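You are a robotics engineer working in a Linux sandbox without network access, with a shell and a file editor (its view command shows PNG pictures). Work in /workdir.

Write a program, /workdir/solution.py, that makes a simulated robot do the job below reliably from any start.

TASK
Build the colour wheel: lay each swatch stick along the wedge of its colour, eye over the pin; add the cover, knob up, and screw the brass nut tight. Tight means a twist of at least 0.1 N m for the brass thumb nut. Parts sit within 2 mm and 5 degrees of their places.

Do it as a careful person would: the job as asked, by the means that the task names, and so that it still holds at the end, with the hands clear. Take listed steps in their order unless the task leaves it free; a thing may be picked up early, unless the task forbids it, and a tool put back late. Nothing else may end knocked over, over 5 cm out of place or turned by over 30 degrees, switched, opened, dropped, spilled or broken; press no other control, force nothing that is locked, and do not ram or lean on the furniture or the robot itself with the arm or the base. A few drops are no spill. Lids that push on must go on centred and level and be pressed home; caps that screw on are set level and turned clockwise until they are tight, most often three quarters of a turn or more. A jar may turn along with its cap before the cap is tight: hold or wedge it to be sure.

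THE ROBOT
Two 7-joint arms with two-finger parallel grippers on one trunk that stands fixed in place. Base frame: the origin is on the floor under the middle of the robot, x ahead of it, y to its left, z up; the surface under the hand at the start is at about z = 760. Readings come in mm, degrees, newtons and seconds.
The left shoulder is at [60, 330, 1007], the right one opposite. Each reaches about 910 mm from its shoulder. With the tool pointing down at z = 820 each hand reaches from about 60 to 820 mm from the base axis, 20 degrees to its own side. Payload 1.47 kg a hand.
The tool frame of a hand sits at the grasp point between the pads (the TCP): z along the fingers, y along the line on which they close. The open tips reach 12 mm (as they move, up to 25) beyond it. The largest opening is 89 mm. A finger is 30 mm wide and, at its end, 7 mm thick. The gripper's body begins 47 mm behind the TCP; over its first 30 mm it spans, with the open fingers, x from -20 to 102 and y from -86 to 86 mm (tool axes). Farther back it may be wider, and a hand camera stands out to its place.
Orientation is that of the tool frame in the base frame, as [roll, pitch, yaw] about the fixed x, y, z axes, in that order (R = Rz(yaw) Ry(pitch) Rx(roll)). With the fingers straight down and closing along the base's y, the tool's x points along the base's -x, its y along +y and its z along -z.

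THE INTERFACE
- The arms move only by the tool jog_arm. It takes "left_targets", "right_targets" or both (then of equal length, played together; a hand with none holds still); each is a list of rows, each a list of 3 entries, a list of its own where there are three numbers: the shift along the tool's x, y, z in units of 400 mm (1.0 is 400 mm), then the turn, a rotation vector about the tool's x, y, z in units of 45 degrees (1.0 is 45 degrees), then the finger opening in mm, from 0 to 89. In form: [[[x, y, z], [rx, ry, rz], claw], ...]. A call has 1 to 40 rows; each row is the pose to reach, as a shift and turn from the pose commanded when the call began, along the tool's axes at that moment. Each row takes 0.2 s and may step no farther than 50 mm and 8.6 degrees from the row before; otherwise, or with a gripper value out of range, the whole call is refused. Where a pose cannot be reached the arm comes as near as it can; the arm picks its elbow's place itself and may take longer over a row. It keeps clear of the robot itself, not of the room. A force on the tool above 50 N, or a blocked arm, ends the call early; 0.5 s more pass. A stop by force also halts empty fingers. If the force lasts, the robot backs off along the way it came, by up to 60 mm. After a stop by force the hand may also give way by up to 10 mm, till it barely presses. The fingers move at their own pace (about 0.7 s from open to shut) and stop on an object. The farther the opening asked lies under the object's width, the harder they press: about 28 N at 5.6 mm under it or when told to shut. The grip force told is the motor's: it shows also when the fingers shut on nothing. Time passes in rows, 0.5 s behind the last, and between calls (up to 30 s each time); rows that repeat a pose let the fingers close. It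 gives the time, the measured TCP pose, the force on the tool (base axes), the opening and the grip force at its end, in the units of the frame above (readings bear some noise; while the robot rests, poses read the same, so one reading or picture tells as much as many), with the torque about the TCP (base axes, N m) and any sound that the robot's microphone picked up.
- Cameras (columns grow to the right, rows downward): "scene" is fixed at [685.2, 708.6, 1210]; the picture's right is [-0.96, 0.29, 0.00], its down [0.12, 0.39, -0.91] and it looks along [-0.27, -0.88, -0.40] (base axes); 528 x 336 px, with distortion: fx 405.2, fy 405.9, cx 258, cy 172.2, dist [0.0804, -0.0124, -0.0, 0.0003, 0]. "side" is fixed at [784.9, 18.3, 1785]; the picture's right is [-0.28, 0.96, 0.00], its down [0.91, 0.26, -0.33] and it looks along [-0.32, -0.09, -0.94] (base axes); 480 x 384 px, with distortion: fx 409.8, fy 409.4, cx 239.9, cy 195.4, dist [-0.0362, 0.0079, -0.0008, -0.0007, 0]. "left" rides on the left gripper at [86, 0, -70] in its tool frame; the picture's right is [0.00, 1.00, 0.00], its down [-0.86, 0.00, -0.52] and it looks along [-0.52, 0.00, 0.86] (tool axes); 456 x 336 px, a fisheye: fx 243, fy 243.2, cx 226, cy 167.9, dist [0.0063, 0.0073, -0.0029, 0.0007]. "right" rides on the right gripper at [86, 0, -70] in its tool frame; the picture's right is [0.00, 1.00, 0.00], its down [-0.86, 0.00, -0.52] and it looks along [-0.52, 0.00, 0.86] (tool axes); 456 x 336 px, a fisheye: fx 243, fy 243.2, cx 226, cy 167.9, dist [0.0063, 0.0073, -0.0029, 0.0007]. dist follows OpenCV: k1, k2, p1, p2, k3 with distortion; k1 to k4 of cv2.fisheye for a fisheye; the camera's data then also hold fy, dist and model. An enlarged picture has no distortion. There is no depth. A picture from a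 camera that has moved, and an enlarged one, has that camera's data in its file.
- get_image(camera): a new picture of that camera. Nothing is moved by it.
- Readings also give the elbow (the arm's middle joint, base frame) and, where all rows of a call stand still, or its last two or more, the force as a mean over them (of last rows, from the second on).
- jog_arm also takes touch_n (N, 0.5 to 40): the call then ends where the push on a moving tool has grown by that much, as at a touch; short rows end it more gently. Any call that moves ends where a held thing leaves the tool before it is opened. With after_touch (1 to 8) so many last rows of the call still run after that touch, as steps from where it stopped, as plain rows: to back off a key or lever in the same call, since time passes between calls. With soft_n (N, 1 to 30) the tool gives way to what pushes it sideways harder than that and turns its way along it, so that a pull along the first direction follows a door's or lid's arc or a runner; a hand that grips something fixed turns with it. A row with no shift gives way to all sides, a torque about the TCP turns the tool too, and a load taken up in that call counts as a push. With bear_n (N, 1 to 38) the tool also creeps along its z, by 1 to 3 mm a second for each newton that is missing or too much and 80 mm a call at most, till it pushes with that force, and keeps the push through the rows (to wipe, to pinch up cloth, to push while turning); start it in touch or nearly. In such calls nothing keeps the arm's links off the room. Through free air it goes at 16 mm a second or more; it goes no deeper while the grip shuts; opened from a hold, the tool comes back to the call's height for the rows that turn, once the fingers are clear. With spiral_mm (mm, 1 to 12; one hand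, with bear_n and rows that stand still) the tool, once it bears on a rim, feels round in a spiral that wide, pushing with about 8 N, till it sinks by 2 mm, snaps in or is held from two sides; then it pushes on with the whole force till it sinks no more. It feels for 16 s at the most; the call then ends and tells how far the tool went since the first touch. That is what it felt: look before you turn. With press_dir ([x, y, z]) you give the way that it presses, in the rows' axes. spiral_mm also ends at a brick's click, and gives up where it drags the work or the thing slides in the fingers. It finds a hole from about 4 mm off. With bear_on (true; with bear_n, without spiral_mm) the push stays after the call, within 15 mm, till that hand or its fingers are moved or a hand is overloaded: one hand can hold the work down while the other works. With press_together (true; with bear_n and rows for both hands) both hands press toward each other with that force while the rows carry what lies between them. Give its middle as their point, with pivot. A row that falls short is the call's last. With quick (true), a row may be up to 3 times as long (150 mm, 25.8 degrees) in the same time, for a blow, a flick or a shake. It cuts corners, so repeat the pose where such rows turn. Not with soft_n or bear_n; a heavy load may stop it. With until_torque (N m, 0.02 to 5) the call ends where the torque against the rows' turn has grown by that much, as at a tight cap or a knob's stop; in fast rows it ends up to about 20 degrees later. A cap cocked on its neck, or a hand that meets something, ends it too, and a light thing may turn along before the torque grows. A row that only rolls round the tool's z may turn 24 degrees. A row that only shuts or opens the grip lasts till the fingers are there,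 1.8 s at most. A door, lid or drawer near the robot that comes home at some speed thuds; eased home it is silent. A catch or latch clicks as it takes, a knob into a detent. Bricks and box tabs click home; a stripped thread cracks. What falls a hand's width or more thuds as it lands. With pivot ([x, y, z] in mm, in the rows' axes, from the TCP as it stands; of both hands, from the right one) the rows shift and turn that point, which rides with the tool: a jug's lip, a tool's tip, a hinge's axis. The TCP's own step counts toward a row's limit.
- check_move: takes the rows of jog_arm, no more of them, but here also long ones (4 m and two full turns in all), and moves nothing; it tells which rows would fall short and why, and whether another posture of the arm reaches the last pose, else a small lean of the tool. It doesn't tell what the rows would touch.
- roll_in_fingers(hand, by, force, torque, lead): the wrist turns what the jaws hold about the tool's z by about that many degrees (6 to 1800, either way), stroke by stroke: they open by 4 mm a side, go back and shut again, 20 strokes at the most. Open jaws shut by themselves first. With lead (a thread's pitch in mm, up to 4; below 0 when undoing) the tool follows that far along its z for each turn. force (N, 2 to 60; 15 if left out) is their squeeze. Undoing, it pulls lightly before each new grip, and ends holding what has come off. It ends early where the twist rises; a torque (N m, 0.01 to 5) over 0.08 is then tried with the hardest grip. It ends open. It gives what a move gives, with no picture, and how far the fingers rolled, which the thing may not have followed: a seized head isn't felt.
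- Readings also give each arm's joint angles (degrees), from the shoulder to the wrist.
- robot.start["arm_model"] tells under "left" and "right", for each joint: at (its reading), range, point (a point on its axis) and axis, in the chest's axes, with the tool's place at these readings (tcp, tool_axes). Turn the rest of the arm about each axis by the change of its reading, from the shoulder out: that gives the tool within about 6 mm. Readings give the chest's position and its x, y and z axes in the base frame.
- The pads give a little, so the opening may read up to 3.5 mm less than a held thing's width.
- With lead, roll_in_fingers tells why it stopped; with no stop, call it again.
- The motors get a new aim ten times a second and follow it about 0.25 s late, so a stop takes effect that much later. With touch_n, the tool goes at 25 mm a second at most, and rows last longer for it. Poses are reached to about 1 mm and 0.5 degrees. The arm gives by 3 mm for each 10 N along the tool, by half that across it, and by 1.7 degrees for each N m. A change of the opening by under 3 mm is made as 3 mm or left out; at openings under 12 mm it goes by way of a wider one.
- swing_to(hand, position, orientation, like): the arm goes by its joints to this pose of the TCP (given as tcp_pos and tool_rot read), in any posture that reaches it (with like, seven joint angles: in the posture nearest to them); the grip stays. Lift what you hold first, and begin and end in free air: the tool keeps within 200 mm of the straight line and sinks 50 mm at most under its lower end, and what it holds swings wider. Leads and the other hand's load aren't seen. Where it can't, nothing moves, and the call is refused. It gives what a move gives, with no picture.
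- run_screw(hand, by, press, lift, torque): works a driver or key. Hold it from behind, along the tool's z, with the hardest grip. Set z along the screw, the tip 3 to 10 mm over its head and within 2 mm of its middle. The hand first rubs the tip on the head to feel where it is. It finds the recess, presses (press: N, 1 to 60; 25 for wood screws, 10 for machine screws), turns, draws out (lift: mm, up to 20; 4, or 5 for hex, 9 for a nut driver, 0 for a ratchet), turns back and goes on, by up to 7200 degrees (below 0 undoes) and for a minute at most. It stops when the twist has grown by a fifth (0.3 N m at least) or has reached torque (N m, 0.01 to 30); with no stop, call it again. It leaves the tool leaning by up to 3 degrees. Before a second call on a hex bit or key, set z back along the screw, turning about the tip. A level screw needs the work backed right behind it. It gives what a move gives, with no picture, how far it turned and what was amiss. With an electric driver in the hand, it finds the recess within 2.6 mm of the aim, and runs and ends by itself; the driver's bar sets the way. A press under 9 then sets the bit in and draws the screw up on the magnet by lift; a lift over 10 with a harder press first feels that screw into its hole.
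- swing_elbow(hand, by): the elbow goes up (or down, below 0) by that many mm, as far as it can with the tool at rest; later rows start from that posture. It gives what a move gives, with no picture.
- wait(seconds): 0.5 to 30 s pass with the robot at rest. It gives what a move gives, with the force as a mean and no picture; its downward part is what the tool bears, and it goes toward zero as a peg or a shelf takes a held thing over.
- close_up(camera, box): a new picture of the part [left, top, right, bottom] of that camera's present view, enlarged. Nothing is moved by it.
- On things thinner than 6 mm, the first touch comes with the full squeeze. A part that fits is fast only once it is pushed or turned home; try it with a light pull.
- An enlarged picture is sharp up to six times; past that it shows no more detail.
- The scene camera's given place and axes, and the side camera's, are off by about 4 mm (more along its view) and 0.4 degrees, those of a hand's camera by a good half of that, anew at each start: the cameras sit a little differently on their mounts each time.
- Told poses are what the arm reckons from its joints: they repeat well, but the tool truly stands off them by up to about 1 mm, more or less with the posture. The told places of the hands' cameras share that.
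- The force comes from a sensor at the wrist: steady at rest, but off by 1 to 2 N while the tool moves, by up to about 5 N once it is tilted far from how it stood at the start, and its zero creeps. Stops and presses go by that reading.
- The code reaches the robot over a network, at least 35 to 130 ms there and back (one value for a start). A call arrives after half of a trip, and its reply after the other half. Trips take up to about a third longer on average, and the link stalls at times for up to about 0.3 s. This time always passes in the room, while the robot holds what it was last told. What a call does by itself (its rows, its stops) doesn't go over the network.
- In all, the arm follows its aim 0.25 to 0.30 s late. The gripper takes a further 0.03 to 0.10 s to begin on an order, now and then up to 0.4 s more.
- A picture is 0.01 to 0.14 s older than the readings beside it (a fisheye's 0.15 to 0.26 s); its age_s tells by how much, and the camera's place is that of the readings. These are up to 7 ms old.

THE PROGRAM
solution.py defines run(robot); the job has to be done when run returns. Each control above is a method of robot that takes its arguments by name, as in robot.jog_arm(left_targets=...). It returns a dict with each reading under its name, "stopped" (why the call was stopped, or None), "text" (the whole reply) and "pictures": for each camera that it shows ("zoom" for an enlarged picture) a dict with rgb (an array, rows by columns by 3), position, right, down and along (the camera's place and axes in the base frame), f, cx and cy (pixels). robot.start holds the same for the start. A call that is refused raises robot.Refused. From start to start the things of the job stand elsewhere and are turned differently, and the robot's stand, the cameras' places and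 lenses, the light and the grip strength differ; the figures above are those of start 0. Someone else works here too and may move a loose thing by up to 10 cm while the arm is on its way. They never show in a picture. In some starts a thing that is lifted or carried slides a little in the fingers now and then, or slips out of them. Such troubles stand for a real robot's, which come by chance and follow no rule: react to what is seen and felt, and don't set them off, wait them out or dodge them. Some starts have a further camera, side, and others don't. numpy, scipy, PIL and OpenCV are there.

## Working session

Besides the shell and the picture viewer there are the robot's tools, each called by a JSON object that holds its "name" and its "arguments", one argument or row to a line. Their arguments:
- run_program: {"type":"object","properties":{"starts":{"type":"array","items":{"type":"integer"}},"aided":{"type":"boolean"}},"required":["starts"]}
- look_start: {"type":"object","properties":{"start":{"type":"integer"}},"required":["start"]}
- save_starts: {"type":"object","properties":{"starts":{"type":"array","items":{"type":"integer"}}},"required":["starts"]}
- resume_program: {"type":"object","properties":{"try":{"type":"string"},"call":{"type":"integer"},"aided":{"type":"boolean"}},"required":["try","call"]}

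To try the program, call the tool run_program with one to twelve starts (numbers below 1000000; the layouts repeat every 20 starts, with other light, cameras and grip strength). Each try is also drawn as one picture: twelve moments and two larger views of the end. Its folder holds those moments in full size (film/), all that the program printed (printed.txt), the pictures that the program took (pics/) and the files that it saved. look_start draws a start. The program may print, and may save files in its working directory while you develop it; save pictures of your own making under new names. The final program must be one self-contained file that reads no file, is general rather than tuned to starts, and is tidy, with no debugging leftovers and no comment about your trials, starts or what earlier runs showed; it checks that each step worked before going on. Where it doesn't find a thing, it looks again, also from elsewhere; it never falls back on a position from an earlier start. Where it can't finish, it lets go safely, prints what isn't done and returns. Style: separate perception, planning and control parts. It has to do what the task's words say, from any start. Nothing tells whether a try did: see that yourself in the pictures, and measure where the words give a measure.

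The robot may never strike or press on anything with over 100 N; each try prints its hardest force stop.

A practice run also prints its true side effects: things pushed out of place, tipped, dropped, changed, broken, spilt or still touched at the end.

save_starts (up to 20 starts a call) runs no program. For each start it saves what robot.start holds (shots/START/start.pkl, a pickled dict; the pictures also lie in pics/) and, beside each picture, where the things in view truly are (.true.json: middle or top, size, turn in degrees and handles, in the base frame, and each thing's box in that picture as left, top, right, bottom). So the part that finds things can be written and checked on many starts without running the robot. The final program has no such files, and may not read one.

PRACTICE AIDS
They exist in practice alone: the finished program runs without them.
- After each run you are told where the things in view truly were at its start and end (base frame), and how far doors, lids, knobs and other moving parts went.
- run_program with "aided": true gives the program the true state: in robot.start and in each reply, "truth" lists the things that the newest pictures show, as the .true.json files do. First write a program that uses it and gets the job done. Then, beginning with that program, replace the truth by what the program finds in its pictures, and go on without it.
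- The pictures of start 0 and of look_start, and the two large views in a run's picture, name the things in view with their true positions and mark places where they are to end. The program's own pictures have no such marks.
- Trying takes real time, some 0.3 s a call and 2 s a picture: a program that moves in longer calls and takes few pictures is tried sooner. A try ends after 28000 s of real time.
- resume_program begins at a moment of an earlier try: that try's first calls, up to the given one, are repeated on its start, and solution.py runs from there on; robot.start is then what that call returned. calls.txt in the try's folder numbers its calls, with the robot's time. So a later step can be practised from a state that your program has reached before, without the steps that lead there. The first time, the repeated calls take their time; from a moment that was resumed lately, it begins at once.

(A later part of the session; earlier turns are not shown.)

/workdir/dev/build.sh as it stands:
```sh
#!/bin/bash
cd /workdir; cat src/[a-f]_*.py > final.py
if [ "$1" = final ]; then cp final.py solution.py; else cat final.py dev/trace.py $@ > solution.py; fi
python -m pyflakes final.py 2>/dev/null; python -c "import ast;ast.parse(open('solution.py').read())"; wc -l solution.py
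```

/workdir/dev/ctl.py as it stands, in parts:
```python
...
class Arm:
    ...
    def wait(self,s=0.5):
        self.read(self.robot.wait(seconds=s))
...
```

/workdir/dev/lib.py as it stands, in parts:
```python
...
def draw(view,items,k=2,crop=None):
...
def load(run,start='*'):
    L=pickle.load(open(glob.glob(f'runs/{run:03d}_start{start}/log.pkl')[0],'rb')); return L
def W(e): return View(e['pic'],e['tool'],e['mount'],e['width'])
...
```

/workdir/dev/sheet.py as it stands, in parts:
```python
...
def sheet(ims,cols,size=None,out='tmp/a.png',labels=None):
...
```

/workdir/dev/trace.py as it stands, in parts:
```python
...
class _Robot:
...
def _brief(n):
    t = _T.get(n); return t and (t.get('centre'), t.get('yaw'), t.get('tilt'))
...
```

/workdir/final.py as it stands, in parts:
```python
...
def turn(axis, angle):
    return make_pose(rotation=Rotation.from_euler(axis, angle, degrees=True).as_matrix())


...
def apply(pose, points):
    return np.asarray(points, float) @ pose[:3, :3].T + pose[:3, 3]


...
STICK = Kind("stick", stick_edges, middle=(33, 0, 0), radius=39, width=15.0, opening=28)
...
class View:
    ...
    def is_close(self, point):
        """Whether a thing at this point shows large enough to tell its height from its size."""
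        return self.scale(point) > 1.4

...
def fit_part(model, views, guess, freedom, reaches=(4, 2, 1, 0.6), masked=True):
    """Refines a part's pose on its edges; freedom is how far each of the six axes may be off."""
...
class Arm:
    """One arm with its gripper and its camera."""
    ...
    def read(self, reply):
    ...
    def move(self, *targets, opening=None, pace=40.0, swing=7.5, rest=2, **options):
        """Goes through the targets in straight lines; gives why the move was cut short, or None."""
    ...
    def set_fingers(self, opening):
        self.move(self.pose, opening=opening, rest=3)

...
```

View /workdir/tmp/a.png

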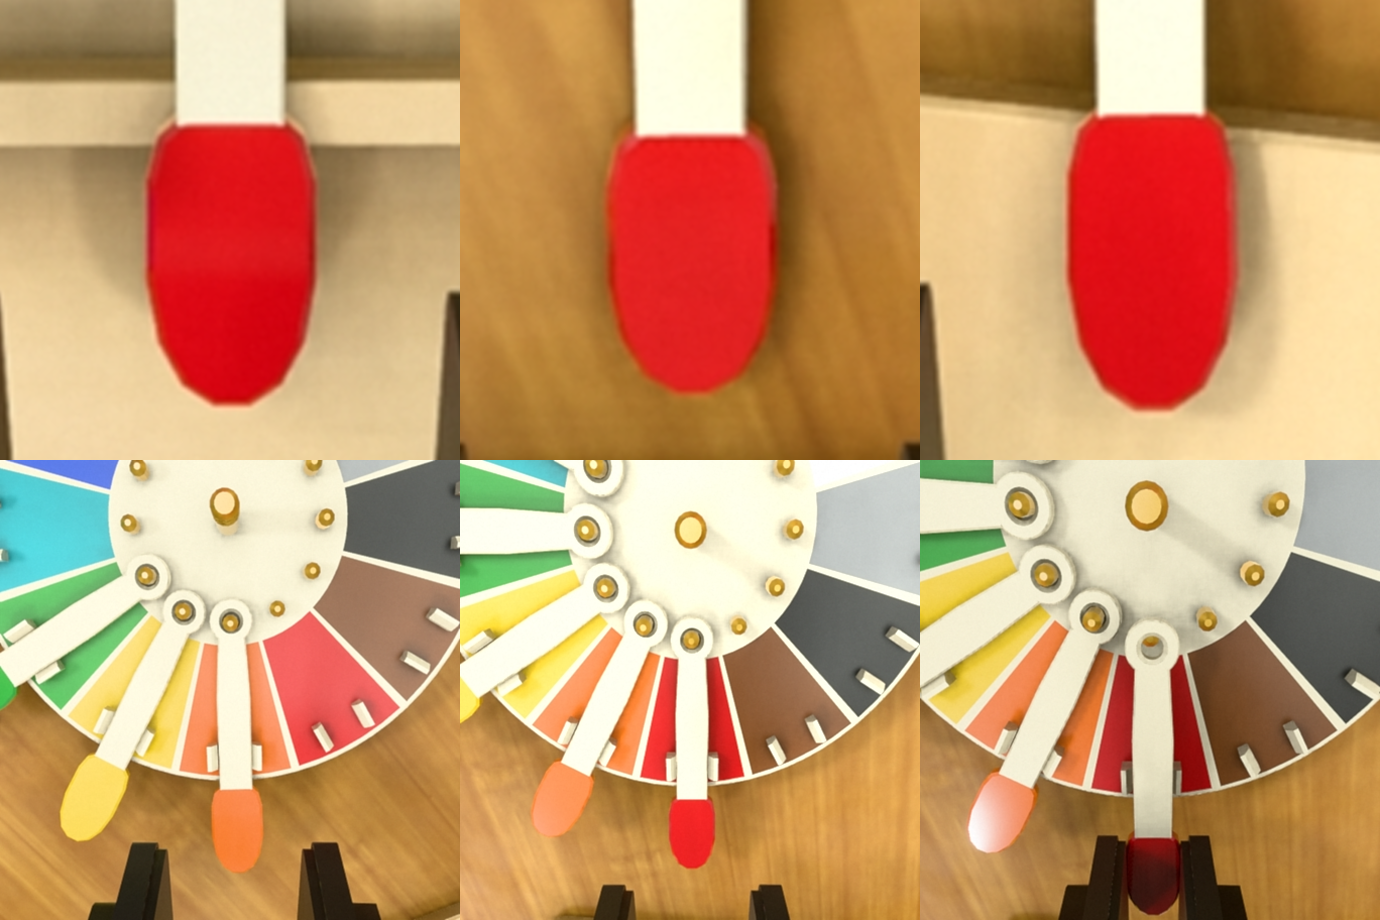

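```bash
cd /workdir && cat > dev/shim.py <<'E'

def _fresh(robot):
    pics = {}
    for c in ('left', 'right'):
        r = robot.get_image(camera=c); pics[c] = r['pictures'][c]
    st = dict(robot.start); st.update(robot.wait(seconds=0.5)); st['pictures'] = pics
    R = _Robot(robot); R.start = st
    return R
def _see(R, *names):
    R.get_image(camera='scene'); return [_brief(n) for n in names]
E
cat > dev/e1.py <<'E'
def run(robot):
    R = _fresh(robot); A = Arm(R, 'right'); A.opening = 38
    N = ('brass thumb nut', 'colour wheel base')
    print(_see(R, *N), A.pose[:3, 3].round(1))
    for k in range(3):
        r = A.read(R.roll_in_fingers(hand='right', by=360, force=15, torque=0.3, lead=1))
        print([l for l in r['text'].split('\n') if l.startswith(('fingers', 'strokes', 'stopped', 'right_joint', 'right_finger'))], _see(R, *N))
    j7 = r['right_joint angles'][6]
    A.move(A.pose @ turn('z', 100 - j7))
    r = A.read(R.jog_arm(right_targets=[[[0,0,0],[0,0,0],0]]*4)); A.opening = 0
    print('grip', r['right_finger_force'], r['right_width'], r['right_joint angles'], A.torque)
    out = []
    for k in range(40):
        A.move(A.pose @ turn('z', -3), rest=0); out.append(round(float(A.torque[2]), 2))
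        if k % 5 == 4: print(k, out, _see(R, *N)[0][1]); out = []
    for k in range(50):
        A.move(A.pose @ turn('z', 3), rest=0); out.append(round(float(A.torque[2]), 2))
        if k % 5 == 4: print(k, out, _see(R, *N)[0][1]); out = []
    A.set_fingers(38)
E
dev/build.sh dev/shim.py dev/e1.py; sed -n '333,337p' runs/016_start3/calls.txt
```

```text
1555 solution.py
333 683.6 s jog_arm
334 684.8 s jog_arm
335 686.4 s jog_arm
336 701.0 s roll_in_fingers
337 702.4 s jog_arm
```

{"name": "resume_program", "arguments": {
  "try": "016_start3",
  "call": 335,
  "aided": true
}}

```text
start 3: the program ran to its end; ended at 876 s after 121 calls; force stops 0; side effects: none; picture: runs/017_start3/film.png
truly, at the start (base frame, mm): colour wheel base middle [706.0, -100.0, 787.0], turned -42.0 degrees; red swatch stick middle [684.0, -389.0, 778.0], turned 177.0 degrees; orange swatch stick middle [668.0, 214.0, 778.0], turned -170.0 degrees; yellow swatch stick middle [689.0, -269.0, 778.0], turned 177.0 degrees; green swatch stick middle [682.0, 135.0, 778.0], turned -170.0 degrees; teal swatch stick middle [680.0, -469.0, 778.0], turned 177.0 degrees; blue swatch stick middle [654.0, 293.0, 778.0], turned -170.0 degrees; purple swatch stick middle [685.0, -349.0, 778.0], turned 177.0 degrees; pink swatch stick middle [689.0, 96.0, 778.0], turned -170.0 degrees; white swatch stick middle [661.0, 254.0, 778.0], turned -170.0 degrees; grey swatch stick middle [682.0, -429.0, 778.0], turned 177.0 degrees; black swatch stick middle [675.0, 175.0, 778.0], turned -170.0 degrees; brown swatch stick middle [687.0, -309.0, 778.0], turned 177.0 degrees; round hub cover middle [763.0, 261.0, 777.0], turned -26.0 degrees; brass thumb nut middle [753.0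, -496.0, 774.0], turned -22.0 degrees
truly, at the end (base frame, mm): colour wheel base middle [703.0, -99.0, 787.0], turned -57.0 degrees; red swatch stick middle [751.0, -68.0, 782.0], turned 33.0 degrees; orange swatch stick middle [760.0, -96.0, 782.0], turned 3.0 degrees; yellow swatch stick middle [753.0, -125.0, 782.0], turned -27.0 degrees; green swatch stick middle [733.0, -147.0, 782.0], turned -57.0 degrees; teal swatch stick middle [705.0, -156.0, 782.0], turned -87.0 degrees; blue swatch stick middle [676.0, -150.0, 782.0], turned -117.0 degrees; purple swatch stick middle [655.0, -130.0, 782.0], turned -147.0 degrees; pink swatch stick middle [645.0, -102.0, 782.0], turned -177.0 degrees; white swatch stick middle [652.0, -73.0, 782.0], turned 153.0 degrees; grey swatch stick middle [672.0, -51.0, 782.0], turned 123.0 degrees; black swatch stick middle [700.0, -42.0, 782.0], turned 93.0 degrees; brown swatch stick middle [729.0, -48.0, 782.0], turned 63.0 degrees; round hub cover middle [703.0, -99.0, 793.0], turned -67.0 degrees; brass thumb nut middle [703.0, -99.0, 809.0], turned -78.0 degrees; clean-up brush middle [892.0, -194.0, 764.0], turned 58.0 degrees
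truly, parts that move: sanding bit turns from 0 (shut) to 360 (open) degrees: -0 at the start, -0 to -0 on the way, -0 at the end
[([703.0, -100.0, 809.0], 48.0, 0), ([703.0, -100.0, 787.0], -46.0, 0)] [703.7 -99.9 829.4]
['right_finger_force: 0.0', 'right_joint angles: [169.2, -72.2, -109.6, 58.0, -64.1, 83.9, 28.2]', 'fingers rolled: 360.0', 'strokes: 6'] [([703.0, -100.0, 809.0], -67.0, 0), ([703.0, -100.0, 787.0], -49.0, 0)]
['right_finger_force: 0.1', 'right_joint angles: [169.1, -73.8, -106.8, 57.5, -67.0, 85.5, 12.9]', 'fingers rolled: 320.0', 'strokes: 5', 'stopped: the twist at the wrist rose to the torque asked for'] [([703.0, -100.0, 809.0], -73.0, 0), ([703.0, -100.0, 787.0], -51.0, 0)]
['right_finger_force: 0.0', 'right_joint angles: [169.2, -72.7, -108.7, 58.0, -65.1, 84.3, 48.9]', 'fingers rolled: 205.0', 'strokes: 4', 'stopped: it turns too hard, or the strokes slip, at about 0.26 N m'] [([703.0, -99.0, 809.0], -79.0, 0), ([703.0, -99.0, 787.0], -56.0, 0)]
grip 20.1 25.7 [169.4, -70.7, -112.4, 58.9, -61.4, 82.1, 99.6] [-0.11 -0.05  0.  ]
4 [-0.12, -0.15, -0.14, -0.12, -0.08] -77.0
9 [-0.07, -0.08, -0.11, -0.08, -0.2] -76.0
14 [-0.18, -0.14, -0.14, -0.1, -0.07] -75.0
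19 [-0.09, -0.11, -0.16, -0.13, -0.11] -73.0
24 [-0.11, -0.08, -0.11, -0.08, -0.14] -72.0
29 [-0.14, -0.23, -0.15, -0.16, -0.09] -61.0
34 [-0.09, -0.08, -0.08, -0.13, -0.17] -47.0
39 [-0.08, -0.11, -0.06, -0.1, -0.06] -31.0
4 [0.11, 0.08, 0.07, 0.11, 0.09] -44.0
9 [0.09, 0.11, 0.16, 0.18, 0.12] -54.0
14 [0.16, 0.15, 0.15, 0.14, 0.23] -68.0
19 [0.2, 0.15, 0.15, 0.12, 0.14] -73.0
24 [0.11, 0.12, 0.13, 0.17, 0.14] -73.0
29 [0.16, 0.12, 0.11, 0.1, 0.14] -74.0
34 [0.16, 0.17, 0.11, 0.12, 0.12] -76.0
39 [0.14, 0.11, 0.14, 0.12, 0.12] -77.0
44 [0.17, 0.14, 0.16, 0.11, 0.06] -78.0
49 [0.12, 0.15, 0.21, 0.19, 0.15] -78.0
```

```bash
cd /workdir && cat > dev/t15.py <<'E'
exec(open('dev/lib.py').read())
ims=[];lab=[]
for run,s in ((13,1),(14,1),(16,0),(16,3),(16,4),(16,5)):
    L=load(run,s)
    n=0
    for i,e in enumerate(L):
        for k,p in e['fits']:
            if k!='stick' or W(e).is_close(p[:3,3]): continue
            m=apply(p,STICK.middle); T=L[min(i+3,len(L)-1)]['truth']
            d=min(np.linalg.norm(m[:2]-t['centre'][:2]) for nm,t in T.items() if 'swatch' in nm)
            if d>10:
                f=fit_part(stick_edges,[W(e)],p,(5,5,.01,.01,.01,5),reaches=(1,))
                if f.support>0.6 and n<5:
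                    n+=1; print(run,s,i,m,d,f.support); ims.append(draw(W(e),[(stick_edges,p)],k=4,crop=(m,55))); lab.append(f'{run}:{s}:{i} {f.support:.2f}')
L=load(14)
for i in (108,109): 
    ims.append(draw(W(L[i]),[],k=4,crop=((657,-439,773),55))); lab.append('nut')
sheet(ims,4,300,labels=lab)
E
python dev/t15.py
```

```text
13 1 3 [ 806.96 -595.99  778.  ] 324.5078664272195 0.6262821661313712
13 1 3 [ 686.11 -561.31  778.  ] 199.0273615278329 0.6151854042754186
14 1 2 [ 547.03 -328.64  778.  ] 40.879262614309795 0.9221442217903123
14 1 3 [ 547.23 -328.25  778.  ] 41.303765802899704 0.9175246489494732
14 1 27 [ 807.13 -586.95  778.  ] 322.3543440131327 0.6292354894021209
14 1 35 [ 778.43 -586.59  778.  ] 295.2012537689186 0.6103558585041369
16 0 2 [ 560.68 -325.69  778.  ] 39.71408727134872 0.9116363832312123
16 0 3 [ 560.   -324.52  778.  ] 40.78700316340447 0.9031239179085095
16 0 3 [ 845.82 -479.38  778.  ] 303.88501632331435 0.6023648843080488
16 0 3 [ 855.07 -554.78  778.  ] 323.63371041795847 0.6177279468198812
16 4 2 [ 703.01 -411.87  778.  ] 39.0772773868144 0.7975580262554662
16 4 3 [ 703.93 -412.08  778.  ] 39.202297006598684 0.8717962898317644
16 5 2 [581.39  73.56 778.  ] 37.44718540273189 0.8525000824311151
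```

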